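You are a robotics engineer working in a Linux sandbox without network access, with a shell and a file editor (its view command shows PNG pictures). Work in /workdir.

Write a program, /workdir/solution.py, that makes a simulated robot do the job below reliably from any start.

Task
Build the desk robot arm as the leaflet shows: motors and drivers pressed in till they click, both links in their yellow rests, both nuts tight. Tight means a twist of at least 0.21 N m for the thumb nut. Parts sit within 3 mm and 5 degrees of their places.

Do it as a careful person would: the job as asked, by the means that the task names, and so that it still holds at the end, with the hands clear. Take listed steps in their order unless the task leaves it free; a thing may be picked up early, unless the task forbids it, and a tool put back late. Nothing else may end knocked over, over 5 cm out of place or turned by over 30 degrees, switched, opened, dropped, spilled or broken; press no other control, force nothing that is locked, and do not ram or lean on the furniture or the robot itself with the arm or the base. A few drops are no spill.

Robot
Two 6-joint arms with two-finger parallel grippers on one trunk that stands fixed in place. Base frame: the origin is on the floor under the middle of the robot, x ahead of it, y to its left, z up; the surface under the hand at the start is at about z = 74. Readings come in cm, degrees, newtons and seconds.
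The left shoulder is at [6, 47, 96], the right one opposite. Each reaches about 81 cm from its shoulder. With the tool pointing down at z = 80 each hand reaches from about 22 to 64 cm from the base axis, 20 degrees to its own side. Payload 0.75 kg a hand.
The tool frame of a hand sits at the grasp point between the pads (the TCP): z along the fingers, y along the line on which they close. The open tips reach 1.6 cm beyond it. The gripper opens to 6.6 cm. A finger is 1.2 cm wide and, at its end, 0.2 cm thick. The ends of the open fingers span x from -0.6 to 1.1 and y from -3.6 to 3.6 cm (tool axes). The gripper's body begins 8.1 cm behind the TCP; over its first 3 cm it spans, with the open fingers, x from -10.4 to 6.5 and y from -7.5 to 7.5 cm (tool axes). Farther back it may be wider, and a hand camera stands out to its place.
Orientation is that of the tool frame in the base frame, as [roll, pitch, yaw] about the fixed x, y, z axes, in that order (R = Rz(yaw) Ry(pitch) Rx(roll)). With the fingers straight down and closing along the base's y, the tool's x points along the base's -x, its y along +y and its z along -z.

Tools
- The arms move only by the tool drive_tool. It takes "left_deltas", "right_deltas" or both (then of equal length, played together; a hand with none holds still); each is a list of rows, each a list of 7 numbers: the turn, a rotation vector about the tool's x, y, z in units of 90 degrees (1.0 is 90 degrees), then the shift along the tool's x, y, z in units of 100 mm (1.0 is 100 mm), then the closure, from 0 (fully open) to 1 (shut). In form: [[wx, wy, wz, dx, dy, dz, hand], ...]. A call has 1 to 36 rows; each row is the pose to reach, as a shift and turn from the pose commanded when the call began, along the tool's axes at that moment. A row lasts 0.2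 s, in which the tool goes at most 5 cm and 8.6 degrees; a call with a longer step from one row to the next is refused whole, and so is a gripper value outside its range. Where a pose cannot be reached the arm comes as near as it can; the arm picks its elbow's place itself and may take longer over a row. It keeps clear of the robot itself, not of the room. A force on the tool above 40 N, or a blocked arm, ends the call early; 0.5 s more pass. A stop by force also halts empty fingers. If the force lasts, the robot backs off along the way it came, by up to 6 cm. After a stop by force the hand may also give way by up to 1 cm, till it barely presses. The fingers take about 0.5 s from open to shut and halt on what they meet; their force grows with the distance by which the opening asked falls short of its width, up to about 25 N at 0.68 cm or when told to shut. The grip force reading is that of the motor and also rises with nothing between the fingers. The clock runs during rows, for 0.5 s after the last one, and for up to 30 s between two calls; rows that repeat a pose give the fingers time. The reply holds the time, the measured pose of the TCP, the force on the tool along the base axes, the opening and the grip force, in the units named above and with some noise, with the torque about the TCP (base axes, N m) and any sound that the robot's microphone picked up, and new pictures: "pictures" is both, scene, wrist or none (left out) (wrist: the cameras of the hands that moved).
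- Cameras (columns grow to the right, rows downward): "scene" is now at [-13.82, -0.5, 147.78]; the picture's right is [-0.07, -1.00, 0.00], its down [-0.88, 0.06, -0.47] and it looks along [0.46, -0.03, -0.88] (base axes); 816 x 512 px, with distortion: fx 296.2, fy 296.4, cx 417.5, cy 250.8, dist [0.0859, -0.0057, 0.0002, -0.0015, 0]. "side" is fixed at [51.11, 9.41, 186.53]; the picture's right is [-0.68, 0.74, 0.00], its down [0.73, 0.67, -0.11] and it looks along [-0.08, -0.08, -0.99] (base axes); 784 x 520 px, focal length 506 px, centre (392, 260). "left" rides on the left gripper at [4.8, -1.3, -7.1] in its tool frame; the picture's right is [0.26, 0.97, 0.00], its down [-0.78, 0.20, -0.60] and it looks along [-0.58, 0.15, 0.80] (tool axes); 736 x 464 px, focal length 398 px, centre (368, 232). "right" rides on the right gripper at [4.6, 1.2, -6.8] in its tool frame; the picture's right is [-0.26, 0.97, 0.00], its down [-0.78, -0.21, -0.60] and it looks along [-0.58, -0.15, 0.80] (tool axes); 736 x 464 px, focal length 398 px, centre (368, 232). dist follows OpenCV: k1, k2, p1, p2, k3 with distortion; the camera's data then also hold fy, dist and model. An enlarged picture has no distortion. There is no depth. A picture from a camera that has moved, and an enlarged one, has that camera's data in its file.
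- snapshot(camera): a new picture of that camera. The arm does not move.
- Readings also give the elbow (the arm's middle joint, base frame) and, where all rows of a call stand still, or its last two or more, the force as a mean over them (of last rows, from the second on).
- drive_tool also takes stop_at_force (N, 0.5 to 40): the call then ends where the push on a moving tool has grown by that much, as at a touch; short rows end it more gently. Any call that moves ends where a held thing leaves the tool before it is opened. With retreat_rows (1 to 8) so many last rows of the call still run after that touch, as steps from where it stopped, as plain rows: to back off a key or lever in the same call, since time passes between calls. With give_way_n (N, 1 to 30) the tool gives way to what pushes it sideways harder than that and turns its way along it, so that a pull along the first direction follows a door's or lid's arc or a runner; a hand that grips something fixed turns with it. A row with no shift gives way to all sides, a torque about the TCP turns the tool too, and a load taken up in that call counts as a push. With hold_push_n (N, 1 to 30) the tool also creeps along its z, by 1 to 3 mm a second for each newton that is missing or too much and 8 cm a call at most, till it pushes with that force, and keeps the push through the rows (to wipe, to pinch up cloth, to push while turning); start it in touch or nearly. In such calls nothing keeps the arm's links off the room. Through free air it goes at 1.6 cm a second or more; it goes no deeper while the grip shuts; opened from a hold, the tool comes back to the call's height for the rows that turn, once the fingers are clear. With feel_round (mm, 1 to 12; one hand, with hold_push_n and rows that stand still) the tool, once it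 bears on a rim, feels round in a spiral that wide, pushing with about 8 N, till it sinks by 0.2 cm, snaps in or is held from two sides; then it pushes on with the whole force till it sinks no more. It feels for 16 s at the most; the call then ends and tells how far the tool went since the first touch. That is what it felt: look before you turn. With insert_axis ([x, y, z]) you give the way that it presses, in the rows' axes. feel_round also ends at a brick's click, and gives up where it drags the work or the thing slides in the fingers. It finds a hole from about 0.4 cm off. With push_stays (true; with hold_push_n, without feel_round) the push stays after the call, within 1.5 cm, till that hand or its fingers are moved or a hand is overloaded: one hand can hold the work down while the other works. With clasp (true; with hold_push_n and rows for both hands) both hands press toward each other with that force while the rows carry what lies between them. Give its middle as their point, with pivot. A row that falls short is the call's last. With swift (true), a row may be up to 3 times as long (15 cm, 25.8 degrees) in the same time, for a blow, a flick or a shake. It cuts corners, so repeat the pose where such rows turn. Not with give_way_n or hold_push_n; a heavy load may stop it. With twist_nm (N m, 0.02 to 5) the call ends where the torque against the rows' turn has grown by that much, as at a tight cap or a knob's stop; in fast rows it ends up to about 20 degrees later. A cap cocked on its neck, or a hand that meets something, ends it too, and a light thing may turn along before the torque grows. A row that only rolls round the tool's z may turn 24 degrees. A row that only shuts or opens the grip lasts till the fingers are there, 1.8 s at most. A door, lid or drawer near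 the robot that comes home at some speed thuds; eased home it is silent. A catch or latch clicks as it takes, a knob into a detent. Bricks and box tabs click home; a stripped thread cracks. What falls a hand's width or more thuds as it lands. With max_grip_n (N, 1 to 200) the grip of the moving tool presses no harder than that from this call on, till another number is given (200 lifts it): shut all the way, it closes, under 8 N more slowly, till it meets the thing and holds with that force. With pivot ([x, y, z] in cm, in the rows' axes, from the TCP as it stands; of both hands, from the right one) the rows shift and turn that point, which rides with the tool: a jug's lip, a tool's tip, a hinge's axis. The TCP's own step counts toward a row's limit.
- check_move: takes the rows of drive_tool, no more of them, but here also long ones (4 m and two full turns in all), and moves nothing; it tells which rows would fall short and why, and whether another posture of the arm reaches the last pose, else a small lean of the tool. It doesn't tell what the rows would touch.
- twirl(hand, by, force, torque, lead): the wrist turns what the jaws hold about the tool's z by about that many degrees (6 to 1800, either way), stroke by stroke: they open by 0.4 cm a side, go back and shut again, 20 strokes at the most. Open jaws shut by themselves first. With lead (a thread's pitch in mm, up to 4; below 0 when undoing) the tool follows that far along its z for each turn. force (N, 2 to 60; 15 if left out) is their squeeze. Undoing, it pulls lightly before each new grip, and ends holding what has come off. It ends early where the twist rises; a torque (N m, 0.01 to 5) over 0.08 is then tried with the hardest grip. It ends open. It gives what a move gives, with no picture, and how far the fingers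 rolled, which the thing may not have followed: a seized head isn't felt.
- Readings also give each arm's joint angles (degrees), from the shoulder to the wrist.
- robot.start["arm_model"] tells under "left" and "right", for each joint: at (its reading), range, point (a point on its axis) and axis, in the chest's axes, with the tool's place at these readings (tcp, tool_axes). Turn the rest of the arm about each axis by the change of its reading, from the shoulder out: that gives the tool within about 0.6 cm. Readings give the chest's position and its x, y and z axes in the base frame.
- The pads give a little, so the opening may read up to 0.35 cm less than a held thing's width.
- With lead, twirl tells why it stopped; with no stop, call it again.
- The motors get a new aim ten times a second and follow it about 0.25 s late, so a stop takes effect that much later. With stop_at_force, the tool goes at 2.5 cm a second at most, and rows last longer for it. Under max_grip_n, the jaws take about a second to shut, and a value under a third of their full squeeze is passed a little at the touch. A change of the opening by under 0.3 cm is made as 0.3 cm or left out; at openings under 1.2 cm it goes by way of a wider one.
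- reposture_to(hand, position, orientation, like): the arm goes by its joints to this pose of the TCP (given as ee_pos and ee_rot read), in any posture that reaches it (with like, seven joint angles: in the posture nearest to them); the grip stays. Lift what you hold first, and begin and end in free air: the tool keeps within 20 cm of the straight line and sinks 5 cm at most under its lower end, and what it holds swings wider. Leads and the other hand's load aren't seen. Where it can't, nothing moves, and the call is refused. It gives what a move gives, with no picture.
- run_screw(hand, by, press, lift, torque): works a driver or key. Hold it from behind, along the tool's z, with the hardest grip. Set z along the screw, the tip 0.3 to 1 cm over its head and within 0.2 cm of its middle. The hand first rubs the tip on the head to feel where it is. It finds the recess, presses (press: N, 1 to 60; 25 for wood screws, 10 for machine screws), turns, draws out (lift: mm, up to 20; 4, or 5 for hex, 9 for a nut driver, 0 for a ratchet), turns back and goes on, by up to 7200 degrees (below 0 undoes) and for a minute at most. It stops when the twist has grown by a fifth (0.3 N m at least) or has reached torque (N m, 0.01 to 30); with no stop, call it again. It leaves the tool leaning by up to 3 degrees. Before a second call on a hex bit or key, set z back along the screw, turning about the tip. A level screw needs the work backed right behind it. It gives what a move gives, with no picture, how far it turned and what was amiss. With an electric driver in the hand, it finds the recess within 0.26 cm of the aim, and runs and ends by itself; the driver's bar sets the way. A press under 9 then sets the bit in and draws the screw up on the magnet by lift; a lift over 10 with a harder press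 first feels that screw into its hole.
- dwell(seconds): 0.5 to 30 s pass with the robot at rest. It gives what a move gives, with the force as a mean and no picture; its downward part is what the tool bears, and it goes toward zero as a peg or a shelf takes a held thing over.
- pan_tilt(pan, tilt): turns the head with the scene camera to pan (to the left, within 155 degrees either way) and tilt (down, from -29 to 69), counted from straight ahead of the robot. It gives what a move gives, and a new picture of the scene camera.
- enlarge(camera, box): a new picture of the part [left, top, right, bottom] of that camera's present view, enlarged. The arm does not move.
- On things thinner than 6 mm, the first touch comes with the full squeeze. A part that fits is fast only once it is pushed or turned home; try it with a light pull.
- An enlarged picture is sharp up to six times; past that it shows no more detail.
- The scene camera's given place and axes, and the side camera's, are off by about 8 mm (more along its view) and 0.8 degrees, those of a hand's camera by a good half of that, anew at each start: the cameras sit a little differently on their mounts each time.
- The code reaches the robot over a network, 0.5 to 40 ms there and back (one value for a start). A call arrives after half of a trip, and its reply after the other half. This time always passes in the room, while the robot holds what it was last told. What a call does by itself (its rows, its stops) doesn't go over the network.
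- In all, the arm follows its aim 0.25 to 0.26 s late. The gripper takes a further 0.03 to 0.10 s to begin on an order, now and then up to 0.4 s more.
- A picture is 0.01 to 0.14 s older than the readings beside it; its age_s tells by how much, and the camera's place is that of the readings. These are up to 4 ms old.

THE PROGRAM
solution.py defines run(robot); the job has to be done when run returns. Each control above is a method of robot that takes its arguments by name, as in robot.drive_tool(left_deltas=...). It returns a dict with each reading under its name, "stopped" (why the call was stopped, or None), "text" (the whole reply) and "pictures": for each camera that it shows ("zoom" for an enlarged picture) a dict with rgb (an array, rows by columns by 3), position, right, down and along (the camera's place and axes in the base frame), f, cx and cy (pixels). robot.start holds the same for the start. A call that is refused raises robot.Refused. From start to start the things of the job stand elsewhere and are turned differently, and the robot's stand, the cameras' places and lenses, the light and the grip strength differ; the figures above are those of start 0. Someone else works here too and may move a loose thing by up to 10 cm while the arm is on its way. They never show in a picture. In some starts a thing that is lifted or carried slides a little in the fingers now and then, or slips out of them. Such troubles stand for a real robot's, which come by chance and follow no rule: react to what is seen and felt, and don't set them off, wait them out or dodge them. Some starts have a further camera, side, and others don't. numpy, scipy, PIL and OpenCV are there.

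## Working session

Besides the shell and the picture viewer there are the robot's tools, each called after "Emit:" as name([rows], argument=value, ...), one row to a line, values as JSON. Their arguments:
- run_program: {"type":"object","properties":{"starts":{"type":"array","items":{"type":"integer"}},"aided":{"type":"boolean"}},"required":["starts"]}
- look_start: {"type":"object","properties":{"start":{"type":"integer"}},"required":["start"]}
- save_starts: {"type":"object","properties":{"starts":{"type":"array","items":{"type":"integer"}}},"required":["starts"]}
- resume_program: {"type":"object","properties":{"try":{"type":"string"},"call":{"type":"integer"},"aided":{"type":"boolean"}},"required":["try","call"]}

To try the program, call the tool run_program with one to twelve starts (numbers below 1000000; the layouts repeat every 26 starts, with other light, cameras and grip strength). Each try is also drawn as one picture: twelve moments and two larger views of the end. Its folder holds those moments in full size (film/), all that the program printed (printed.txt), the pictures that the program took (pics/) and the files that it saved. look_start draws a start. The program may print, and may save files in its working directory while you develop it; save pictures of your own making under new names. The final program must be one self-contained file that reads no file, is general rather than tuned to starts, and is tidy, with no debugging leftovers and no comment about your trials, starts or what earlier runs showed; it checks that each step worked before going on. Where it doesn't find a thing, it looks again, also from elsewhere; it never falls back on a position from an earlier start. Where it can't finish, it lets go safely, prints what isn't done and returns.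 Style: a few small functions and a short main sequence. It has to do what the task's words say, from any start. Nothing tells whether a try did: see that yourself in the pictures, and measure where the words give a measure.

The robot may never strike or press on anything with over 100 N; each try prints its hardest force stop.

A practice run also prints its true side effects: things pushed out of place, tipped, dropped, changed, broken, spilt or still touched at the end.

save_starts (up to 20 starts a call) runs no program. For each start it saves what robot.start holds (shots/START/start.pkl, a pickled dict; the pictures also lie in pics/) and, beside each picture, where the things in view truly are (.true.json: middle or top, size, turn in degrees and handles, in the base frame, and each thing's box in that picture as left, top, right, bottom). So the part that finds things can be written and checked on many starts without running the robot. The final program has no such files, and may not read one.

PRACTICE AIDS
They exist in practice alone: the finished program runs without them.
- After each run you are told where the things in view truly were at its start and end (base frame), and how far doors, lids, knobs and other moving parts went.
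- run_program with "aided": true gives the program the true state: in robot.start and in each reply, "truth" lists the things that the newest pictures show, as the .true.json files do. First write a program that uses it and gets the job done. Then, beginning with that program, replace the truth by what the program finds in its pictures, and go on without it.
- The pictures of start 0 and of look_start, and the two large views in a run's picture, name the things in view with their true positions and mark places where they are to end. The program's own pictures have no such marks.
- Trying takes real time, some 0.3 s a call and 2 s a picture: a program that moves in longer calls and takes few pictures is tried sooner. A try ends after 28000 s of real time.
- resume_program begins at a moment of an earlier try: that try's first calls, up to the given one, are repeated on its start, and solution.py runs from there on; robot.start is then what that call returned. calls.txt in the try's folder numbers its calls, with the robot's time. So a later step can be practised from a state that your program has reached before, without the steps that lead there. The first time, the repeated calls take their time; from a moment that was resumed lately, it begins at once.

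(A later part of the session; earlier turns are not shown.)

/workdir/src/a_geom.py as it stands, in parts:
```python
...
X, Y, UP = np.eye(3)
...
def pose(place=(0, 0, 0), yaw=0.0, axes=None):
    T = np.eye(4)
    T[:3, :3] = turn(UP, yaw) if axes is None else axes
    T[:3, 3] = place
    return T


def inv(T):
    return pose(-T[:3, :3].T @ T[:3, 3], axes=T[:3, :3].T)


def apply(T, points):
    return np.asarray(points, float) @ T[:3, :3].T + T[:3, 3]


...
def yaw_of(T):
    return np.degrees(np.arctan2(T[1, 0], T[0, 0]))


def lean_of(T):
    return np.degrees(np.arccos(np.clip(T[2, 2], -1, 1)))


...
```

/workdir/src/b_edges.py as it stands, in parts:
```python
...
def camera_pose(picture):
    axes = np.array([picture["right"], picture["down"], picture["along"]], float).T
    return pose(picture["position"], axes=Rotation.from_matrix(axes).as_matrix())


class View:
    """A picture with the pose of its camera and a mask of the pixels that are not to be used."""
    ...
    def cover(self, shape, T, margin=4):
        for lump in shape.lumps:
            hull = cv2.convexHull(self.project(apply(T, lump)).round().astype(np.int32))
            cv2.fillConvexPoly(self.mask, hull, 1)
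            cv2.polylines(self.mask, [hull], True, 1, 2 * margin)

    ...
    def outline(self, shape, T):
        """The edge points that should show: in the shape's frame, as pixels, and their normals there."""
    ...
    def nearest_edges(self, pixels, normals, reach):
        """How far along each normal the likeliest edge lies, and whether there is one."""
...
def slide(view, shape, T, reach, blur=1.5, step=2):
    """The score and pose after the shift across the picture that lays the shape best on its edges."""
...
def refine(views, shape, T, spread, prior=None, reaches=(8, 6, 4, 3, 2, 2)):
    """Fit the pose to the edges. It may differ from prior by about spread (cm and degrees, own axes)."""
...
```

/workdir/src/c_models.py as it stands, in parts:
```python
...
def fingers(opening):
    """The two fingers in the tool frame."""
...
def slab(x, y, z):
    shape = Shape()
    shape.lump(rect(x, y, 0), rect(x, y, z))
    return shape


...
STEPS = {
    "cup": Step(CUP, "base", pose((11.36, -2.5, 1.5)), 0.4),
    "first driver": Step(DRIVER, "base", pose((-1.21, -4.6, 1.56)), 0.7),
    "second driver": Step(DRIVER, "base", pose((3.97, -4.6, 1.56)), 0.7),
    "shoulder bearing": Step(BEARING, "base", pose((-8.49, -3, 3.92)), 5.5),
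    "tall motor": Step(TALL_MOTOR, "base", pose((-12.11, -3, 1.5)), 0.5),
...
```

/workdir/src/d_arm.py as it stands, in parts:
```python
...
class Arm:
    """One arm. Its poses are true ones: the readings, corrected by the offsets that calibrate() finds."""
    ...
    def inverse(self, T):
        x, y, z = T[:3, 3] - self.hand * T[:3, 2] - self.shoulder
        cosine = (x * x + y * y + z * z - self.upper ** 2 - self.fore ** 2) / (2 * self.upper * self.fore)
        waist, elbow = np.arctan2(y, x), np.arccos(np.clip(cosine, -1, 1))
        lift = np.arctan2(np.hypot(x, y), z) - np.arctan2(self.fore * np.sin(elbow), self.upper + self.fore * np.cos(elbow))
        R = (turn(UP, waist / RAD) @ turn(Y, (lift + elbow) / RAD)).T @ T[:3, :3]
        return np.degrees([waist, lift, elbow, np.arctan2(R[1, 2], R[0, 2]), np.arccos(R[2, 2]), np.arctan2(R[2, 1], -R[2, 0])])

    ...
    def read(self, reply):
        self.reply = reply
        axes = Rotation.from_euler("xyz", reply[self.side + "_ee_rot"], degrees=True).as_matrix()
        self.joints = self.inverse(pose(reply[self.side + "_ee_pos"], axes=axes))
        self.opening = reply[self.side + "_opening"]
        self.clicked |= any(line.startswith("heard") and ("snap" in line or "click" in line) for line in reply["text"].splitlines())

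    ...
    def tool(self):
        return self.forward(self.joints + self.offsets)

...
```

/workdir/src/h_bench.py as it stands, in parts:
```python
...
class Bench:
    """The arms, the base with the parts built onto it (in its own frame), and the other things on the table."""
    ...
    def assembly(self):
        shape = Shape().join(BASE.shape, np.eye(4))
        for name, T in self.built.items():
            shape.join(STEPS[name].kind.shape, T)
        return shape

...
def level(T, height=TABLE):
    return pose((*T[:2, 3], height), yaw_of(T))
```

View /tmp/m.png

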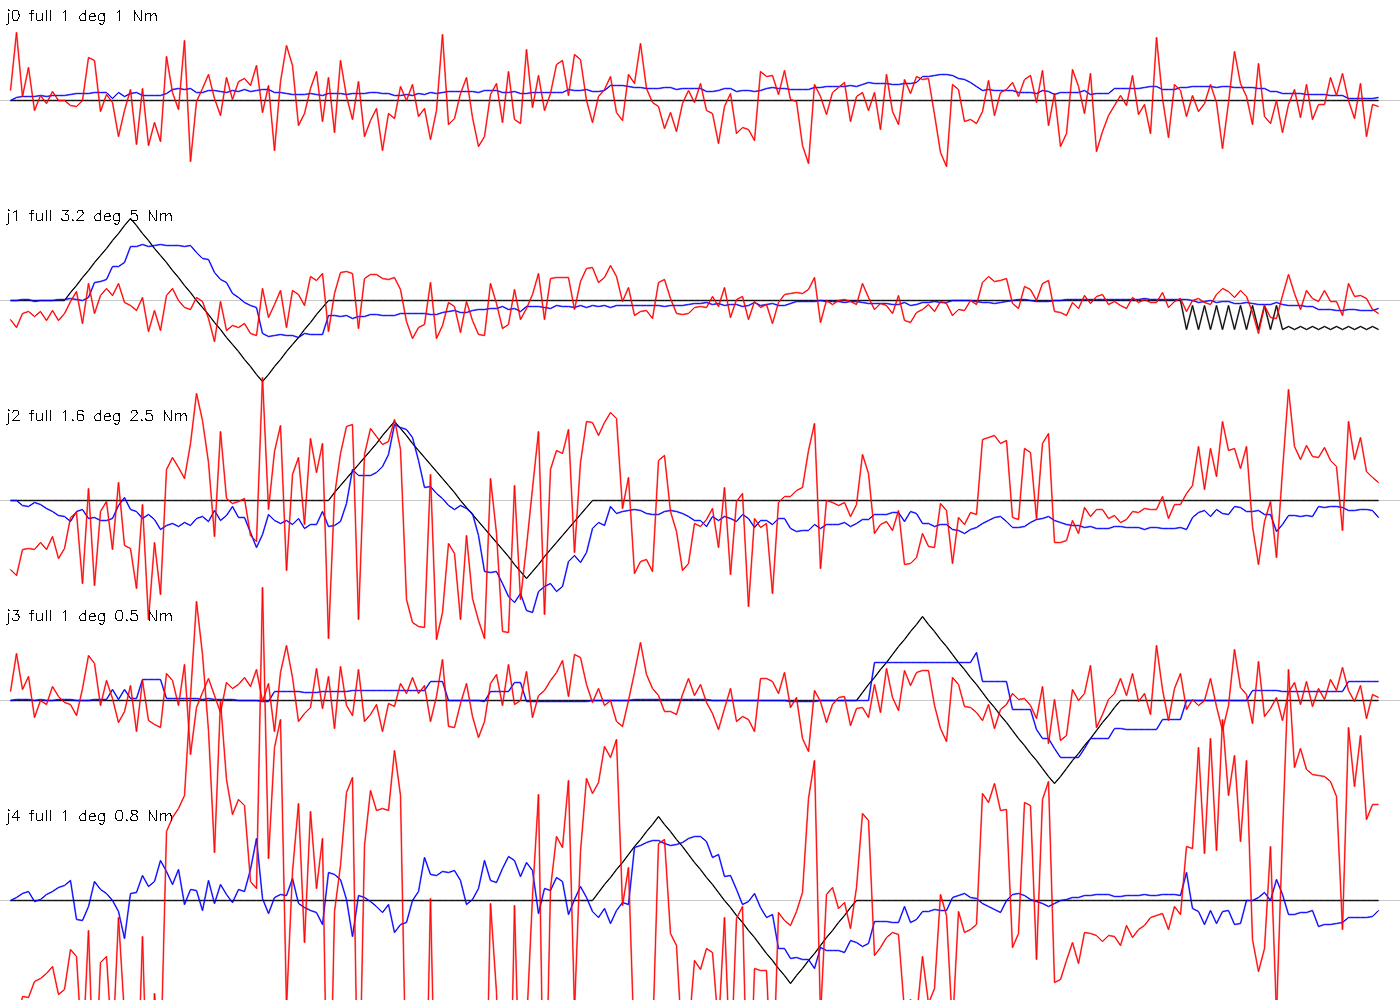

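```bash
cd /workdir
for r in 021_start0 021_start7 021_start1; do grep -E "=====|PROBE|pressed|eased|jiggl|AGAIN|  part" runs/$r/log.txt | cut -c1-130 | head -48; done; sed -n '/===== short motor/,$p' runs/023_start10/log.txt | grep -E "PROBE|pressed|eased|jiggl|AGAIN|take|!!" | cut -c1-150
```

```text
55 82 ===== ready cpu 15.32
207 273 ===== cup cpu 28.10
266 358     pressed 12 [0.14 0.39 0.02] [3.2, -6.9, 18.2] 
267 359     pressed 20 [ 0.13  0.35 -0.04] [3.0, -6.2, 25.7] 
268 361     eased [ 0.15  0.3  -0.04] [2.1, -3.3, 9.9] 
274 366   part cup 0.33 76 [ 0.    0.03  0.08  0.12 -0.14  0.  ]
275 367 ===== first driver cpu 30.25
303 415     pressed 14 [ 0.1  -0.13  0.05] [-2.2, 2.7, 13.3] 
304 416     pressed 22 [ 0.11 -0.12 -0.06] [0.1, -0.7, 25.2] heard: snap
305 418     eased [ 0.11 -0.12 -0.03] [0.4, 0.9, 1.7] 
311 424   part first driver 0.76 87 [0.02 0.   0.02 0.05 0.94 1.37]
312 425 ===== second driver cpu 30.76
346 472     pressed 14 [0.23 0.05 0.12] [0.2, 0.7, 15.1] 
347 474     pressed 22 [0.17 0.04 0.03] [0.4, 1.0, 25.1] heard: snap
348 475     eased [0.16 0.04 0.07] [-4.3, -6.1, -3.8] 
354 481   part second driver 0.80 91 [-0.   -0.    0.13 -0.31  0.83  0.18]
355 482 ===== shoulder bearing cpu 31.30
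392 523     pressed 12 [ 0.07 -0.05  0.08] [-2.0, 3.3, 12.5] 
393 524     pressed 20 [ 0.06 -0.01 -0.18] [-2.6, 4.8, 18.0] 
394 526     eased [ 0.05 -0.01 -0.15] [-2.5, 3.9, 0.0] 
400 531   part shoulder bearing 0.72 120 [ 0.01 -0.02  0.12  0.11  0.22  0.  ]
401 532 ===== tall motor cpu 32.13
431 572     pressed 14 [ 0.11 -0.29 -0.17] [1.2, -1.1, 15.5] 
432 573     pressed 22 [ 0.06 -0.13 -0.25] [-4.3, 2.8, 24.4] heard: snap
433 575     eased [ 0.06 -0.1  -0.23] [-0.5, 0.4, 4.4] 
439 580   part tall motor 0.81 125 [ 0.02  0.02 -0.05  0.18 -0.21 -0.04]
440 582 ===== upper link cpu 32.66
440 582 AGAIN no way to fetch the upper link
450 589 AGAIN no way to fetch the upper link
56 82 ===== ready cpu 15.49
213 273 ===== cup cpu 28.48
277 357     pressed 12 [-0.05  0.4   0.06] [-4.0, -4.2, 16.4] 
278 358     pressed 20 [-0.04  0.28 -0.07] [-3.6, -3.0, 23.8] 
279 360     eased [-0.05  0.3  -0.07] [-6.1, -5.5, 5.8] 
285 364   part cup 0.85 78 [-0.03  0.01  0.04  0.23 -0.28  0.  ]
286 366 ===== first driver cpu 30.68
312 394     pressed 14 [0.08 0.02 0.02] [4.6, -8.8, 16.9] 
313 396     pressed 22 [ 0.09  0.   -0.07] [3.1, -7.3, 25.0] heard: snap
314 398     eased [ 0.06 -0.01 -0.09] [6.0, -9.4, 0.9] 
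320 403   part first driver 0.89 92 [-0.05  0.01  0.04  0.44  3.03  0.43]
321 404 ===== second driver cpu 31.18
352 446     pressed 14 [ 0.07 -0.05  0.08] [0.2, -1.0, 18.0] 
353 448     pressed 22 [ 0.02 -0.02  0.01] [-5.0, 9.0, 23.4] heard: snap
354 450     eased [-0.01 -0.04 -0.02] [0.6, 0.0, 0.3] 
360 455   part second driver 0.84 91 [ 0.01  0.01  0.08 -0.08  0.27  0.71]
361 456 ===== shoulder bearing cpu 31.66
392 486     pressed 12 [0.   0.02 0.1 ] [-3.3, 3.8, 15.4] 
393 487     pressed 20 [ 0.    0.05 -0.14] [1.2, -2.6, 24.9] 
394 489     eased [-0.01  0.03 -0.14] [-0.2, -1.3, 6.1] 
400 494   part shoulder bearing 0.71 120 [ 0.01  0.    0.09 -0.09  0.83  0.  ]
401 495 ===== tall motor cpu 32.45
432 534     eased [-0.05 -0.06 -0.19] [1.4, -1.6, 0.9] 
438 539   part tall motor 0.77 135 [ 0.   -0.01 -0.09 -0.15  0.19  0.39]
439 540 ===== upper link cpu 32.98
473 575     pressed 12 [0.05 0.02 0.03] [-1.7, 4.5, 12.7] 
474 576     pressed 20 [0.06 0.03 0.01] [-3.9, 5.8, 20.1] 
475 578     eased [ 0.05  0.03 -0.  ] [1.0, -3.7, 1.4] 
481 583   part upper link 0.73 280 [ 0.02 -0.01  0.06 -0.17  0.84  0.02]
482 584 ===== shoulder small gear cpu 33.55
502 609   part tall motor 0.77 52 [-0.01  0.01 -0.    0.07 -0.03 -0.15]
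510 617     pressed 12 [-0.13  0.28  0.1 ] [-3.2, -5.5, 17.7] 
511 618     pressed 20 [-0.11  0.28 -0.04] [-5.0, -12.1, 22.1] 
512 620     eased [-0.12  0.27 -0.04] [0.7, 1.2, 4.5] 
518 625   part shoulder small gear 0.67 102 [ 0.04 -0.02  0.02 -0.38 -0.8   0.33]
519 626 ===== shoulder large gear cpu 34.21
537 650   part upper link 0.74 191 [ 0.01  0.01  0.01 -0.02 -0.06 -0.02]
545 657     pressed 12 [0.03 0.02 0.47] [1.9, -3.5, 11.9] 
546 658     pressed 20 [0.03 0.02 0.42] [-0.3, 0.2, 19.2] 
547 660     eased [0.01 0.01 0.42] [-2.0, 3.6, -0.6] 
551 663   part upper link 0.73 183 [-0.02  0.   -0.   -0.04  0.04 -0.04]
565 678   part upper link 0.82 71 [-0.02 -0.   -0.    0.02 -0.01  0.04]
581 695   part upper link 0.76 194 [-0.    0.   -0.01 -0.05  0.04 -0.03]
596 714   part upper link 0.80 46 [ 0.01 -0.    0.   -0.01 -0.04 -0.07]
611 731   part upper link 0.75 173 [-0.   -0.   -0.01  0.06  0.03  0.04]
624 745   part upper link 0.73 63 [-0.02 -0.03 -0.    0.   -0.08  0.16]
638 760   part upper link 0.72 191 [-0.01  0.02  0.   -0.   -0.01 -0.09]
660 789 AGAIN the shoulder large gear does not go in
56 81 ===== ready cpu 14.98
209 270 ===== cup cpu 28.54
312 456     pressed 12 [-0.17  0.29 -0.07] [-0.3, 1.9, 20.0] 
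313 457     pressed 20 [-0.15  0.26 -0.12] [1.6, -0.2, 26.9] 
314 459     eased [-0.15  0.18 -0.12] [0.2, -0.6, 11.2] 
320 464   part cup 0.88 72 [-0.12 -0.06 -0.04  0.29 -0.53 -0.  ]
321 465 ===== first driver cpu 31.01
346 493     pressed 14 [ 0.09  0.1  -0.03] [-0.7, -0.1, 15.9] heard: snap
347 494     eased [ 0.07  0.07 -0.03] [-10.7, 13.0, -2.4] 
353 500   part first driver 0.90 94 [ 0.05 -0.01  0.06 -0.07 -3.51 -0.2 ]
354 501 ===== second driver cpu 31.51
394 570     pressed 14 [ 0.   -0.12  0.12] [-1.8, 3.2, 17.8] 
395 572     pressed 22 [-0.01 -0.06  0.03] [5.0, -6.3, 29.0] heard: snap
396 574     eased [-0.06 -0.09  0.04] [-4.7, 4.6, -4.2] 
402 579   part second driver 0.78 91 [0.01 0.01 0.06 0.71 0.95 0.12]
403 580 ===== shoulder bearing cpu 32.09
453 629     pressed 12 [0.08 0.11 0.01] [0.0, 0.6, 8.8] 
454 631     pressed 20 [ 0.07  0.14 -0.01] [1.1, -3.1, 17.5] 
455 633     eased [ 0.03  0.11 -0.07] [6.6, -11.8, 0.7] 
461 638   part shoulder bearing 0.89 123 [-0.05 -0.    0.06 -0.05 -0.28 -0.  ]
462 639 ===== tall motor cpu 32.87
487 671     pressed 14 [-0.07 -0.1  -0.15] [-8.1, 14.7, 19.2] heard: snap
488 673     eased [-0.11 -0.13 -0.17] [2.4, -0.3, 8.6] 
494 678   part tall motor 0.70 77 [-0.   -0.02 -0.14 -0.23  1.75 -0.17]
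495 679 ===== upper link cpu 34.08
562 754     pressed 12 [-0.02 -0.03 -0.13] [2.7, -4.3, 10.4] 
563 755     pressed 20 [ 0.01 -0.02 -0.14] [2.5, -5.6, 23.8] 
564 757     eased [-0.03 -0.05 -0.15] [6.6, -12.0, 1.3] 
570 762   part upper link 0.81 73 [ 0.03  0.01  0.03  0.23 -0.32 -0.15]
571 764 ===== shoulder small gear cpu 37.16
589 784   part tall motor 0.74 74 [ 0.   -0.   -0.   -0.   -0.04  0.02]
600 810     pressed 12 [ 1.22 -2.04 -0.22] [7.2, -12.5, 14.1] 
601 812     pressed 20 [ 1.19 -2.11 -0.35] [3.2, -6.2, 18.7] 
602 814     eased [ 1.09 -2.19 -0.29] [-4.8, 7.5, 0.0] 
608 819   part shoulder small gear 0.20 103 [ 0.01 -0.01  0.04  0.91 -0.27 -1.05]
609 820 ===== shoulder large gear cpu 37.77
629 842   part upper link 0.54 45 [ 0.    0.    0.   -0.   -0.03 -0.07]
639 852   part upper link 0.58 50 [-0.    0.   -0.   -0.   -0.04 -0.03]
652 865   part upper link 0.54 43 [ 0.    0.01 -0.    0.05 -0.   -0.08]
667 882   part upper link 0.52 47 [-0.01  0.   -0.   -0.   -0.03  0.03]
693 914 AGAIN the base is not where it was
721 944   part upper link 0.46 35 [ 0.    0.   -0.   -0.01 -0.   -0.01]
734 955   part upper link 0.48 37 [ 0.    0.   -0.   -0.02 -0.02 -0.03]
749 969   part upper link 0.58 36 [-0.   -0.   -0.   -0.   -0.03 -0.03]
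765 987   part upper link 0.58 40 [-0.   -0.   -0.    0.01 -0.03 -0.  ]
789 1018 AGAIN the base is not where it was
823 996 take short motor right 8 [ 41.3  -51.89]
857 1032   PROBE short motor right kin [-0.14 -0.05  0.44] seen [-0.26 -0.23  0.49] tilt 1.01
879 1049   PROBE short motor right kin [-0.03 -0.17  0.36] seen [-0.19 -0.32  0.46] tilt 0.56
901 1065   PROBE short motor right kin [-0.13 -0.14  0.45] seen [-0.33 -0.35  0.55] tilt 0.96
923 1081   PROBE short motor right kin [0.06 0.12 0.85] seen [-0.11  0.03  0.84] tilt 1.08
945 1098   PROBE short motor right kin [-0.12 -0.14  0.24] seen [-0.3  -0.26  0.31] tilt 0.52
946 1099     pressed 14 [-0.19 -0.25  0.24] [10.0, 14.4, 14.5] 
947 1100     pressed 22 [-0.19 -0.29  0.21] [4.6, 7.3, 23.2] 
948 1101     pressed 29 [-0.16 -0.3   0.14] [5.3, 7.6, 27.3] 
949 1102     pressed 35 [-0.2  -0.39 -0.21] [-5.7, -5.2, 29.1] 
950 1104     eased [-0.42 -0.59 -0.19] [1.3, 1.7, -0.7] 
952 1105   PROBE short motor right kin [-0.42 -0.59 -0.19] seen [-0.65 -0.48  0.05] tilt 1.85
965 1124 AGAIN the short motor does not go in
973 1127 take short motor right 8 [ 40.6  -52.16]
1004 1163   PROBE short motor right kin [0.05 0.07 0.25] seen [-0.04 -0.01  0.3 ] tilt 1.37
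1005 1164     pressed 14 [-0.02  0.29 -0.05] [10.3, 17.0, 15.6] 
1006 1166     pressed 22 [-0.03  0.35 -0.17] [6.0, 6.2, 24.3] 
1007 1167     pressed 29 [ 0.02  0.36 -0.28] [5.8, 8.2, 31.0] 
1008 1168     pressed 35 [ 0.04  0.26 -0.81] [-2.2, -2.6, 29.8] 
1009 1169     eased [-0.03  0.31 -0.72] [-4.5, -5.5, -3.0] 
1011 1170   PROBE short motor right kin [-0.03  0.31 -0.72] seen [-0.18  0.2  -0.09] tilt 10.63
1027 1184   PROBE short motor right kin [-0.14 -0.14  0.2 ] seen [-0.48  0.03  0.23] tilt 3.98
1028 1185     pressed 14 [-0.09 -0.11  0.19] [8.2, 9.6, 16.0] 
1029 1186     pressed 22 [-0.07 -0.13  0.18] [-2.3, -3.1, 20.9] 
1030 1187     pressed 29 [-0.06 -0.14  0.17] [-2.9, -2.7, 28.1] 
1031 1188     pressed 35 [-0.04 -0.14  0.15] [5.4, 5.1, 37.5] 
1032 1190     eased [-0.23 -0.21  0.17] [-4.2, -3.8, -2.6] 
1034 1191   PROBE short motor right kin [-0.23 -0.21  0.17] seen [-0.61  0.03  0.26] tilt 5.69
1049 1202   PROBE short motor right kin [-0.02 -0.    0.24] seen [-0.08 -0.21  0.2 ] tilt 2.11
1050 1204     pressed 14 [0.06 0.06 0.24] [2.2, 2.4, 13.8] 
1051 1205     pressed 22 [0.07 0.06 0.22] [-2.4, -2.8, 22.0] 
1052 1206     pressed 29 [0.11 0.09 0.11] [4.9, 4.4, 28.7] 
1053 1207     pressed 35 [ 0.14  0.05 -0.33] [-2.7, -1.2, 29.4] 
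1054 1209     eased [ 0.09  0.1  -0.31] [-3.3, -3.8, -1.6] 
1056 1210   PROBE short motor right kin [ 0.09  0.1  -0.31] seen [-0.    0.01  0.14] tilt 7.34
1078 1227   PROBE short motor right kin [-0.    0.12  0.7 ] seen [-0.18 -0.05  0.64] tilt 1.23
1095 1239   PROBE short motor right kin [-0.02  0.08  0.27] seen [-0.23  0.11  0.46] tilt 5.52
1108 1259 AGAIN the short motor does not go in
```

```bash
cd /workdir; python3 - <<'E'
import cv2,numpy as np
a=[cv2.imread(f'runs/023_start10/pics/{n}_right.png')[::-1,::-1][130:,190:560] for n in (1050,1065,1072,1088,1111,1118)]
a=[cv2.resize(i,None,fx=1.4,fy=1.4,interpolation=cv2.INTER_CUBIC) for i in a]
cv2.imwrite('/tmp/m.png',np.vstack([np.hstack(a[:3]),np.hstack(a[3:])]))
E
```

```text
(no output)
```

View /tmp/m.png

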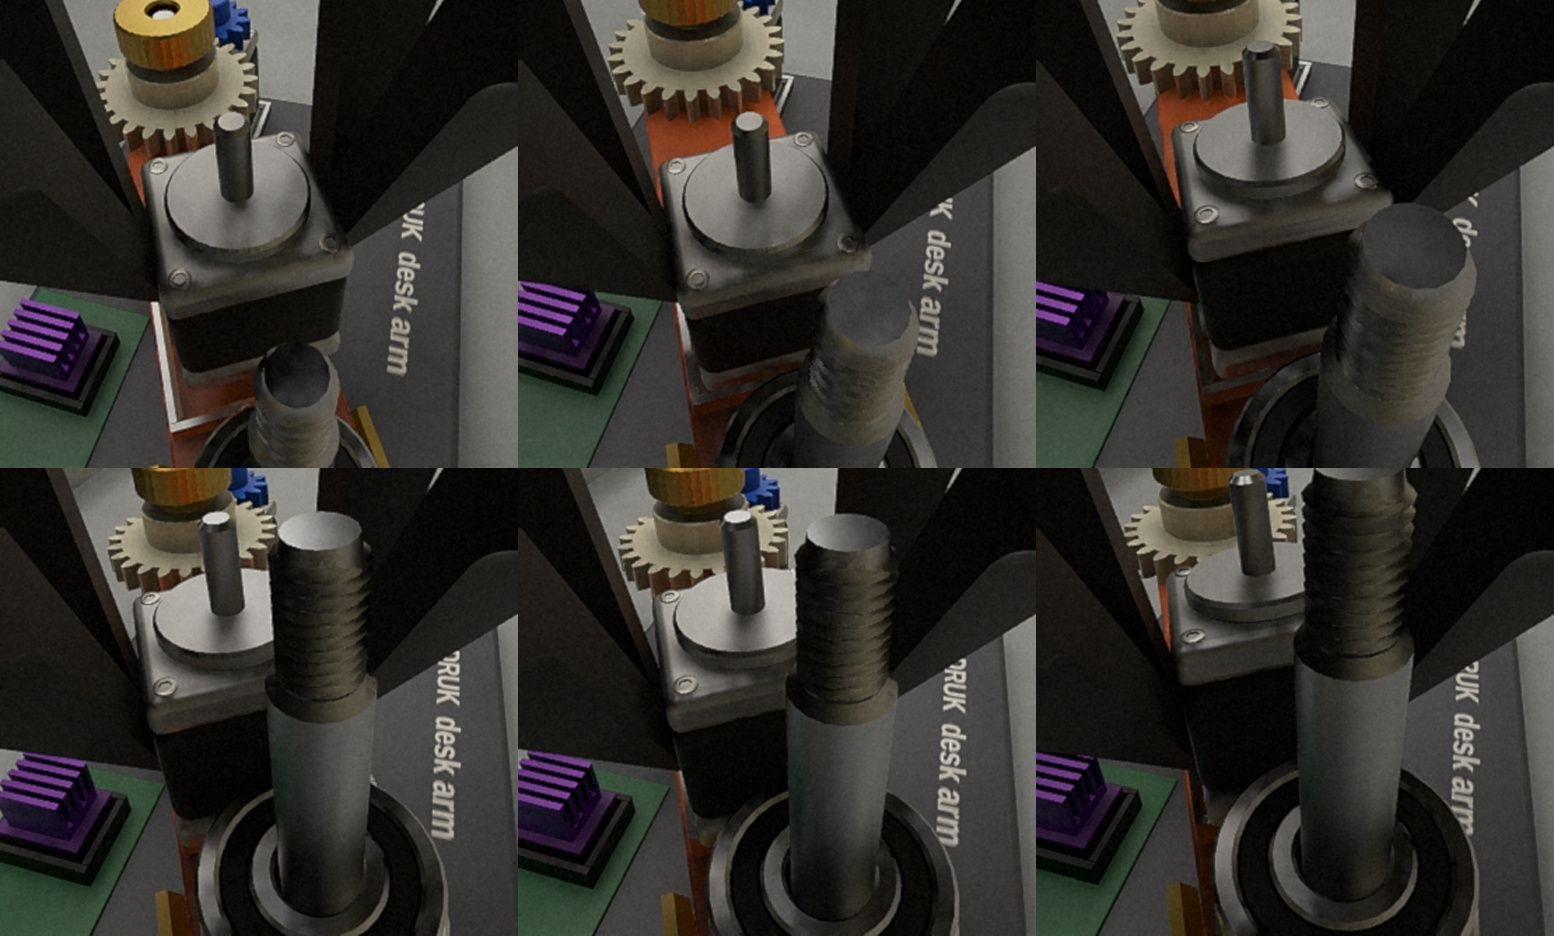

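```bash
cd /workdir; cat > dev/t_depth.py <<'E'
exec(open('/workdir/dev/lib.py').read())
def pictures(run):
    """hand pictures with call number, arm (at that pose) and state"""
    SS=sorted((pickle.load(open(f,'rb')) for f in glob.glob(f'runs/{run}/state_*.pkl')),key=lambda S:S['calls'])
    calls=[l.split() for l in open(f'runs/{run}/calls.txt')]; snaps=[int(c[0]) for c in calls if c[-1]=='snapshot']
    fs=[f for f in sorted(glob.glob(f'runs/{run}/pics/*.json'),key=lambda f:int(os.path.basename(f).split('_')[0])) if ('left' in f or 'right' in f) and not os.path.basename(f).startswith('000')]
    for f,c in zip(fs,snaps[len(snaps)-len(fs):]):
        S=[S for S in SS if S['calls']<=c]
        if not S: continue
        S=S[-1]; side='left' if 'left' in os.path.basename(f) else 'right'
        a=Arm.__new__(Arm); vars(a).update(S['arms'][side=='right'])
        p=json.load(open(f)); p['rgb']=np.array(Image.open(f[:-5]+'.png').convert('RGB'))
        a.joints=a.inverse(camera_pose(p)@inv(a.given_mount))
        yield c,f,p,a,S
if __name__=='__main__':
  for run in sys.argv[1:]:
    for c,f,p,a,S in pictures(run):
        b=Bench.__new__(Bench); b.built=S['built']; b.base=level(S['base']); shape=b.assembly()
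        loc=apply(inv(b.base),a.tool[:3,3])
        if abs(loc[0])>17 or abs(loc[1])>8 or not os.path.exists(f'runs/{run}/state_cup.pkl') or S['calls']<100: continue
        v=View(p,a.tool@a.mount); v.cover(fingers(3.0),a.tool); v.cover(slab(3.4,3.4,3),a.tool@pose((0.3,0,0.8)),6)
        fits=[refine([v],shape,slide(v,shape,pose(UP*dz)@b.base,24)[1],(2,2,2,3,3,3),reaches=(5,3,2,2,2)) for dz in (-.4,-.2,0,.2,.4)]
        pt=loc*[1,1,0]+3*UP; zs=[(apply(x.pose,pt)-apply(b.base,pt))[2] for x in fits]; k=np.argmax([x.share for x in fits])
        print(run[4:],c,a.side[0],'q2 %.0f lean %.0f h %.0f'%(a.joints[2],180-lean_of(a.tool),loc[2]),'n',fits[k].count,'share %.2f'%fits[k].share,'z %.2f'%zs[k],'tilt %.2f'%lean_of(fits[k].pose),'all',np.array(zs))
E
python3 dev/t_depth.py 021_start7 021_start1 021_start0
```

```text
start7 258 r q2 100 lean 23 h 7 n 94 share 0.84 z -0.07 tilt 0.48 all [-0.12 -0.07 -0.06  0.04  0.09]
start7 271 r q2 101 lean 20 h 5 n 81 share 0.65 z -0.06 tilt 0.64 all [-0.11 -0.11 -0.06 -0.01  0.01]
start7 285 r q2 105 lean 23 h 9 n 95 share 0.84 z -0.02 tilt 0.46 all [-0.07 -0.02 -0.03  0.04  0.04]
start7 303 l q2 54 lean 1 h 6 n 212 share 0.79 z -0.10 tilt 0.02 all [-0.22 -0.1  -0.1   0.04  0.21]
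start7 320 l q2 56 lean 0 h 9 n 294 share 0.89 z -0.08 tilt 0.06 all [-0.24 -0.08 -0.08  0.04  0.19]
start7 340 l q2 46 lean 7 h 6 n 177 share 0.70 z -0.13 tilt 1.45 all [-0.13 -0.1  -0.1  -0.03  0.01]
start7 360 l q2 53 lean 10 h 9 n 160 share 0.75 z -0.10 tilt 0.14 all [-0.1  -0.1  -0.1  -0.1   0.02]
start7 377 l q2 70 lean 1 h 12 n 220 share 0.87 z -0.04 tilt 0.26 all [-0.04 -0.04 -0.04 -0.04 -0.04]
start7 400 l q2 72 lean 1 h 10 n 168 share 0.85 z -0.10 tilt 0.23 all [-0.1 -0.1 -0.1 -0.1 -0.1]
start7 421 l q2 81 lean 1 h 7 n 432 share 0.77 z -0.09 tilt 0.10 all [-0.21 -0.09 -0.04  0.12  0.06]
start7 438 l q2 83 lean 3 h 10 n 459 share 0.76 z -0.04 tilt 0.17 all [-0.25 -0.11 -0.04  0.15  0.01]
start7 462 l q2 66 lean 0 h 13 n 391 share 0.64 z -0.05 tilt 0.28 all [-0.05 -0.05 -0.05 -0.05 -0.05]
start7 481 l q2 66 lean 1 h 12 n 367 share 0.55 z -0.05 tilt 0.11 all [-0.12 -0.05 -0.05  0.26  0.24]
start7 502 r q2 28 lean 22 h 10 n 70 share 0.77 z 0.01 tilt 0.10 all [-0.05  0.01  0.14  0.14  0.14]
start7 518 r q2 36 lean 21 h 12 n 79 share 0.82 z -0.05 tilt 0.24 all [-0.05  0.14  0.14  0.14  0.14]
start7 537 l q2 68 lean 1 h 13 n 505 share 0.74 z -0.05 tilt 0.02 all [-0.25 -0.05 -0.05 -0.05 -0.03]
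start7 551 l q2 68 lean 2 h 13 n 484 share 0.71 z -0.09 tilt 0.29 all [-0.09 -0.09 -0.11 -0.11 -0.09]
start7 565 l q2 77 lean 6 h 13 n 546 share 0.71 z -0.05 tilt 0.47 all [ 0.01 -0.06 -0.06 -0.06 -0.05]
start7 581 l q2 78 lean 9 h 13 n 396 share 0.67 z -0.08 tilt 0.30 all [-0.02 -0.08 -0.08 -0.08 -0.07]
start7 596 l q2 80 lean 10 h 13 n 588 share 0.70 z 0.04 tilt 0.19 all [-0.03  0.    0.04  0.05  0.05]
start7 611 l q2 83 lean 11 h 13 n 505 share 0.64 z -0.07 tilt 0.28 all [-0.09 -0.09 -0.07 -0.08 -0.09]
start7 624 l q2 83 lean 12 h 13 n 565 share 0.70 z -0.06 tilt 0.36 all [-0.05 -0.06 -0.06 -0.06 -0.02]
start7 638 l q2 83 lean 13 h 13 n 376 share 0.68 z -0.10 tilt 0.39 all [-0.06 -0.06 -0.06 -0.1  -0.1 ]
start7 684 l q2 69 lean 1 h 13 n 490 share 0.71 z -0.08 tilt 0.31 all [-0.3  -0.08 -0.08 -0.08 -0.08]
start7 700 l q2 69 lean 1 h 13 n 493 share 0.68 z -0.05 tilt 0.07 all [-0.05 -0.05 -0.05 -0.07 -0.08]
start7 715 l q2 78 lean 7 h 13 n 551 share 0.68 z -0.04 tilt 0.05 all [-0.04 -0.04 -0.04 -0.04 -0.04]
start7 730 l q2 79 lean 9 h 13 n 396 share 0.67 z -0.12 tilt 0.40 all [-0.06 -0.06 -0.06 -0.12 -0.12]
start7 746 l q2 80 lean 9 h 13 n 591 share 0.72 z 0.03 tilt 0.14 all [-0.03  0.03  0.03  0.03  0.25]
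start7 761 l q2 82 lean 11 h 13 n 508 share 0.65 z -0.08 tilt 0.22 all [-0.08 -0.07 -0.08 -0.07 -0.07]
start7 776 l q2 82 lean 11 h 13 n 565 share 0.67 z -0.06 tilt 0.33 all [-0.04 -0.05 -0.06 -0.06 -0.06]
start7 792 l q2 83 lean 12 h 13 n 385 share 0.69 z -0.10 tilt 0.38 all [-0.09 -0.1  -0.1  -0.11 -0.11]
start1 254 l q2 86 lean 23 h 7 n 184 share 0.79 z -0.01 tilt 0.40 all [-0.01  0.02  0.02  0.02  0.07]
start1 267 l q2 84 lean 21 h 6 n 221 share 0.80 z 0.03 tilt 0.63 all [0.03 0.03 0.03 0.03 0.09]
start1 278 l q2 85 lean 22 h 5 n 224 share 0.76 z 0.01 tilt 0.51 all [0.01 0.01 0.01 0.   0.09]
start1 290 l q2 86 lean 22 h 5 n 226 share 0.77 z -0.01 tilt 0.36 all [ 0.    0.   -0.    0.   -0.01]
start1 302 l q2 86 lean 22 h 5 n 224 share 0.74 z 0.02 tilt 0.54 all [0.02 0.02 0.02 0.02 0.07]
start1 320 l q2 90 lean 19 h 7 n 222 share 0.86 z -0.02 tilt 0.37 all [-0.02 -0.02 -0.02 -0.02 -0.02]
start1 341 l q2 30 lean 8 h 6 n 178 share 0.74 z -0.02 tilt 0.84 all [ 0.05  0.05 -0.12 -0.02 -0.02]
start1 353 l q2 28 lean 6 h 9 n 218 share 0.72 z -0.14 tilt 0.41 all [-0.14 -0.14 -0.14 -0.14 -0.07]
start1 372 l q2 38 lean 1 h 6 n 180 share 0.59 z -0.15 tilt 0.08 all [-0.35 -0.13 -0.15 -0.18  0.23]
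start1 383 l q2 41 lean 1 h 5 n 195 share 0.62 z -0.12 tilt 0.40 all [-0.34 -0.12 -0.1  -0.17 -0.17]
start1 402 l q2 45 lean 4 h 9 n 136 share 0.87 z -0.10 tilt 0.42 all [-0.1  -0.1  -0.06 -0.1  -0.21]
start1 419 l q2 27 lean 22 h 12 n 91 share 0.95 z -0.10 tilt 0.39 all [-0.1 -0.1 -0.1 -0.1 -0.1]
start1 434 l q2 29 lean 22 h 12 n 87 share 0.90 z -0.12 tilt 0.43 all [-0.12 -0.12 -0.12 -0.12 -0.12]
start1 461 l q2 54 lean 28 h 10 n 122 share 0.85 z -0.20 tilt 0.44 all [-0.2  -0.18 -0.2  -0.18 -0.17]
start1 483 l q2 24 lean 34 h 7 n 131 share 0.77 z -0.14 tilt 0.38 all [-0.19 -0.19 -0.14 -0.14 -0.12]
start1 494 l q2 35 lean 33 h 9 n 135 share 0.77 z -0.18 tilt 0.20 all [-0.18 -0.19 -0.17 -0.12 -0.13]
start1 538 l q2 15 lean 15 h 11 n 161 share 0.32 z -0.47 tilt 0.90 all [-0.47 -0.16 -0.47 -0.17 -0.08]
start1 545 l q2 19 lean 15 h 12 n 180 share 0.31 z -0.59 tilt 0.95 all [-0.59 -0.41 -0.59 -0.38 -0.19]
start1 570 l q2 30 lean 16 h 12 n 147 share 0.52 z -0.08 tilt 1.42 all [-0.17 -0.08 -0.08 -0.09  0.08]
start1 589 l q2 28 lean 32 h 11 n 82 share 0.77 z -0.38 tilt 0.36 all [-0.23 -0.38 -0.38 -0.2  -0.37]
start1 608 l q2 42 lean 35 h 11 n 77 share 0.75 z -0.16 tilt 0.39 all [-0.16 -0.16 -0.16 -0.16 -0.16]
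start1 629 l q2 40 lean 27 h 13 n 149 share 0.50 z -0.14 tilt 0.43 all [-0.13 -0.14 -0.12 -0.11 -0.11]
start1 639 l q2 40 lean 27 h 13 n 158 share 0.49 z -0.15 tilt 0.22 all [-0.14 -0.15 -0.15 -0.15 -0.15]
start1 652 l q2 40 lean 27 h 13 n 169 share 0.38 z -0.13 tilt 0.47 all [-0.14 -0.14 -0.15 -0.13 -0.15]
start1 667 l q2 41 lean 29 h 13 n 115 share 0.61 z -0.13 tilt 0.28 all [-0.13 -0.13 -0.12 -0.13 -0.13]
start1 683 l q2 42 lean 32 h 12 n 205 share 0.38 z -0.31 tilt 0.93 all [-0.31 -0.31 -0.15 -0.21  0.09]
start1 721 l q2 39 lean 28 h 14 n 130 share 0.45 z -0.43 tilt 1.30 all [-0.26 -0.21 -0.24 -0.17 -0.43]
start1 734 l q2 40 lean 27 h 13 n 161 share 0.43 z -0.17 tilt 0.44 all [-0.2  -0.18 -0.19 -0.17 -0.18]
start1 749 l q2 50 lean 34 h 13 n 163 share 0.43 z -0.09 tilt 1.59 all [-0.2  -0.14 -0.09 -0.21 -0.09]
start1 765 l q2 49 lean 34 h 13 n 88 share 0.72 z -0.11 tilt 0.30 all [-0.11 -0.1  -0.11 -0.1  -0.1 ]
start1 779 l q2 49 lean 37 h 13 n 163 share 0.36 z -0.19 tilt 1.39 all [-0.22 -0.22 -0.21 -0.22 -0.19]
start0 254 r q2 101 lean 23 h 7 n 216 share 0.85 z 0.00 tilt 0.08 all [0.   0.04 0.04 0.09 0.09]
start0 274 r q2 104 lean 20 h 8 n 181 share 0.91 z -0.00 tilt 0.23 all [-0.  -0.   0.   0.1  0.1]
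start0 293 l q2 53 lean 1 h 6 n 203 share 0.66 z 0.04 tilt 0.32 all [-0.02 -0.05  0.04  0.11  0.11]
start0 311 l q2 61 lean 4 h 9 n 214 share 0.77 z 0.04 tilt 0.11 all [-0.06  0.    0.    0.04  0.04]
start0 333 r q2 64 lean 1 h 6 n 235 share 0.82 z -0.04 tilt 0.23 all [-0.   -0.04 -0.04  0.03  0.13]
start0 354 r q2 67 lean 1 h 9 n 213 share 0.89 z 0.00 tilt 0.22 all [0.06 0.   0.   0.07 0.04]
start0 377 l q2 69 lean 0 h 12 n 165 share 0.90 z -0.04 tilt 0.19 all [-0.04 -0.04 -0.04 -0.04 -0.04]
start0 400 l q2 69 lean 1 h 11 n 148 share 0.91 z -0.01 tilt 0.22 all [ 0.01 -0.01 -0.01 -0.01  0.21]
start0 421 l q2 81 lean 1 h 8 n 429 share 0.77 z 0.02 tilt 0.03 all [-0.2  -0.06 -0.02  0.02  0.05]
start0 439 l q2 79 lean 0 h 10 n 439 share 0.78 z -0.06 tilt 0.18 all [-0.19 -0.06 -0.    0.05  0.1 ]
```

```bash
cd /workdir; cat > /tmp/t.py <<'E'
src=open('/workdir/dev/t_depth.py').read().split("if __name__")[0]; exec(src)
def fine(v,shape,T):
    p,px,n=v.outline(shape,T); o,f=v.nearest_edges(px,n,2); return (f*np.exp(-2*o*o)).sum()/max(len(p),50)
def flat(v,shape,T,reach):
    S=slide(v,shape,T,reach)[1]; pts=v.outline(shape,S)[0]
    if len(pts)==0: return T
    ray=apply(S,pts).mean(0)-v.camera[:3,3]
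    return pose(ray*(T[2,3]-S[2,3])/ray[2])@S
def nominal(built):
    out={}
    for n,T in built.items():
        st=STEPS[n]; N=out.get(st.parent,np.eye(4))@st.seat
        out[n]=pose((*(T[:2,3] if n.endswith(('motor','driver','cup')) else N[:2,3]),N[2,3]),yaw_of(T))
    return out
for run,lo,hi,name in (('021_start7',530,800,'shoulder large gear'),('021_start1',620,800,'shoulder large gear'),('021_start1',250,305,'cup'),('023_start10',840,1110,'short motor')):
  res={}
  for c,f,p,a,S in pictures(run) if run[:3]!='023' else []:
    pass
  items=[]
  if run[:3]=='023':
    S=pickle.load(open(f'runs/{run}/state_short_motor.pkl','rb'))
    for n in (901,916,920,938,942,961,965,983,987,1005,1012,1050,1065,1072,1076,1088,1096,1100,1111,1118,1122,1140,1144):
        f=f'runs/{run}/pics/{n}_right.json'; p=json.load(open(f)); p['rgb']=np.array(Image.open(f[:-5]+'.png').convert('RGB'))
        a=Arm.__new__(Arm); vars(a).update(S['arms'][1]); a.joints=a.inverse(camera_pose(p)@inv(a.given_mount)); items.append((n,f,p,a,S))
  else: items=[x for x in pictures(run) if lo<=x[0]<=hi]
  for c,f,p,a,S in items:
    b=Bench.__new__(Bench); b.built=S['built']; b.base=level(S['base']); s0=b.seat(name)
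    if np.linalg.norm((a.tool[:3,3]-s0[:3,3])[:2])>3: continue
    seat=inv(b.base)@s0; kind=STEPS[name].kind
    v=View(p,a.tool@a.mount); v.cover(fingers(kind.grips[0].width),a.tool)
    v.cover(kind.shape,pose(apply(a.tool,(0.3,0,1.62))-UP*(kind.grips[0].frame[2,3]),yaw_of(s0)),10)
    for nom in (0,1):
        if nom: b.built=nominal(b.built)
        shape=b.assembly(); put=lambda k,T:res.setdefault((nom,k),[]).append((T@seat)[:3,3]-s0[:3,3])
        put('old',refine([v],shape,slide(v,shape,b.base,24)[1],(0.5,0.5,0.15,0.3,0.3,2),b.base,(5,3,2,2)).pose)
        for tilt in (0.02,0.15):
            fs=[refine([v],shape,flat(v,shape,pose(UP*dz)@b.base,16),(0.5,0.5,0.003,tilt,tilt,2),pose(UP*dz)@b.base,(4,3,2,2)) for dz in np.arange(-.25,.16,.05)]
            sc=np.array([fine(v,shape,x.pose) for x in fs]); put('scan%.2f'%tilt,fs[sc.argmax()].pose); put('fix%.2f'%tilt,fs[3].pose)
            res.setdefault((nom,'sc%.2f'%tilt),[]).append(sc)
  print(run,name)
  for k,r in res.items(): print('  ',k,len(r),np.mean(r,0),np.std(r,0) if k[1][:3]!='sc0' else '')
E
python3 /tmp/t.py
```

```text
021_start7 shoulder large gear
   (0, 'old') 16 [-0.21 -0.13 -0.05] [0.02 0.03 0.03]
   (0, 'scan0.02') 16 [-0.2  -0.15 -0.04] [0.02 0.03 0.03]
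   (0, 'fix0.02') 16 [-0.18 -0.16 -0.1 ] [0.02 0.02 0.  ]
   (0, 'sc0.02') 16 [0.36 0.39 0.44 0.5  0.52 0.51 0.47 0.42 0.37] 
   (0, 'scan0.15') 16 [-0.21 -0.14 -0.04] [0.02 0.03 0.03]
   (0, 'fix0.15') 16 [-0.18 -0.15 -0.11] [0.02 0.02 0.01]
   (0, 'sc0.15') 16 [0.37 0.4  0.45 0.5  0.53 0.52 0.49 0.45 0.39] 
   (1, 'old') 16 [-0.2  -0.14 -0.04] [0.02 0.03 0.03]
   (1, 'scan0.02') 16 [-0.21 -0.14 -0.03] [0.01 0.03 0.02]
   (1, 'fix0.02') 16 [-0.19 -0.16 -0.1 ] [0.01 0.03 0.  ]
   (1, 'sc0.02') 16 [0.4  0.45 0.48 0.5  0.53 0.53 0.47 0.4  0.36] 
   (1, 'scan0.15') 16 [-0.21 -0.14 -0.03] [0.02 0.03 0.03]
   (1, 'fix0.15') 16 [-0.19 -0.15 -0.11] [0.02 0.03 0.01]
   (1, 'sc0.15') 16 [0.42 0.46 0.48 0.51 0.55 0.55 0.48 0.43 0.37] 
021_start1 shoulder large gear
   (0, 'old') 10 [-0.1   0.02 -0.13] [0.04 0.03 0.03]
   (0, 'scan0.02') 10 [-0.08  0.   -0.15] [0.04 0.04 0.05]
   (0, 'fix0.02') 10 [-0.11  0.02 -0.1 ] [0.05 0.02 0.  ]
   (0, 'sc0.02') 10 [0.36 0.37 0.38 0.39 0.35 0.33 0.3  0.27 0.27] 
   (0, 'scan0.15') 10 [-0.08  0.   -0.14] [0.04 0.04 0.06]
   (0, 'fix0.15') 10 [-0.11  0.02 -0.11] [0.04 0.02 0.  ]
   (0, 'sc0.15') 10 [0.37 0.37 0.39 0.39 0.36 0.34 0.31 0.28 0.27] 
   (1, 'old') 10 [-0.09  0.01 -0.13] [0.02 0.02 0.03]
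   (1, 'scan0.02') 10 [-0.05 -0.03 -0.2 ] [0.05 0.05 0.05]
   (1, 'fix0.02') 10 [-0.12  0.04 -0.1 ] [0.04 0.03 0.  ]
   (1, 'sc0.02') 10 [0.39 0.38 0.38 0.36 0.34 0.33 0.31 0.28 0.27] 
   (1, 'scan0.15') 10 [-0.08  0.   -0.15] [0.04 0.04 0.07]
   (1, 'fix0.15') 10 [-0.11  0.02 -0.11] [0.04 0.03 0.  ]
   (1, 'sc0.15') 10 [0.39 0.4  0.4  0.38 0.36 0.34 0.32 0.29 0.28] 
021_start1 cup
   (0, 'old') 5 [-0.02  0.03  0.01] [0.01 0.01 0.01]
   (0, 'scan0.02') 5 [ 0.   -0.05 -0.1 ] [0.01 0.01 0.  ]
   (0, 'fix0.02') 5 [ 0.   -0.05 -0.1 ] [0.01 0.01 0.  ]
   (0, 'sc0.02') 5 [0.48 0.51 0.58 0.62 0.57 0.53 0.47 0.44 0.41] 
   (0, 'scan0.15') 5 [-0.   -0.01 -0.05] [0.01 0.02 0.03]
   (0, 'fix0.15') 5 [-0.   -0.04 -0.07] [0.01 0.03 0.01]
   (0, 'sc0.15') 5 [0.49 0.49 0.58 0.64 0.64 0.55 0.48 0.47 0.43] 
   (1, 'old') 5 [-0.02  0.03  0.01] [0.01 0.01 0.01]
   (1, 'scan0.02') 5 [ 0.   -0.05 -0.1 ] [0.01 0.01 0.  ]
   (1, 'fix0.02') 5 [ 0.   -0.05 -0.1 ] [0.01 0.01 0.  ]
   (1, 'sc0.02') 5 [0.48 0.51 0.58 0.62 0.57 0.53 0.47 0.44 0.41] 
   (1, 'scan0.15') 5 [-0.   -0.01 -0.05] [0.01 0.02 0.03]
   (1, 'fix0.15') 5 [-0.   -0.04 -0.07] [0.01 0.03 0.01]
   (1, 'sc0.15') 5 [0.49 0.49 0.58 0.64 0.64 0.55 0.48 0.47 0.43] 
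023_start10 short motor
   (0, 'old') 23 [-0.1  -0.08  0.02] [0.02 0.04 0.05]
   (0, 'scan0.02') 23 [-0.07 -0.19  0.09] [0.04 0.09 0.06]
   (0, 'fix0.02') 23 [-0.14 -0.03 -0.1 ] [0.03 0.05 0.  ]
   (0, 'sc0.02') 23 [0.31 0.32 0.32 0.31 0.32 0.34 0.36 0.35 0.39] 
   (0, 'scan0.15') 23 [-0.08 -0.15  0.05] [0.04 0.08 0.06]
   (0, 'fix0.15') 23 [-0.15 -0.02 -0.1 ] [0.03 0.06 0.  ]
   (0, 'sc0.15') 23 [0.32 0.33 0.34 0.33 0.37 0.42 0.41 0.39 0.41] 
   (1, 'old') 23 [-0.13 -0.18 -0.11] [0.05 0.05 0.05]
   (1, 'scan0.02') 23 [-0.08 -0.25 -0.02] [0.03 0.05 0.06]
   (1, 'fix0.02') 23 [-0.12 -0.17 -0.1 ] [0.03 0.06 0.  ]
   (1, 'sc0.02') 23 [0.27 0.29 0.29 0.3  0.3  0.31 0.3  0.29 0.28] 
   (1, 'scan0.15') 23 [-0.08 -0.24 -0.03] [0.03 0.05 0.07]
   (1, 'fix0.15') 23 [-0.12 -0.17 -0.1 ] [0.03 0.06 0.  ]
   (1, 'sc0.15') 23 [0.28 0.29 0.3  0.31 0.31 0.32 0.31 0.29 0.28] 
```

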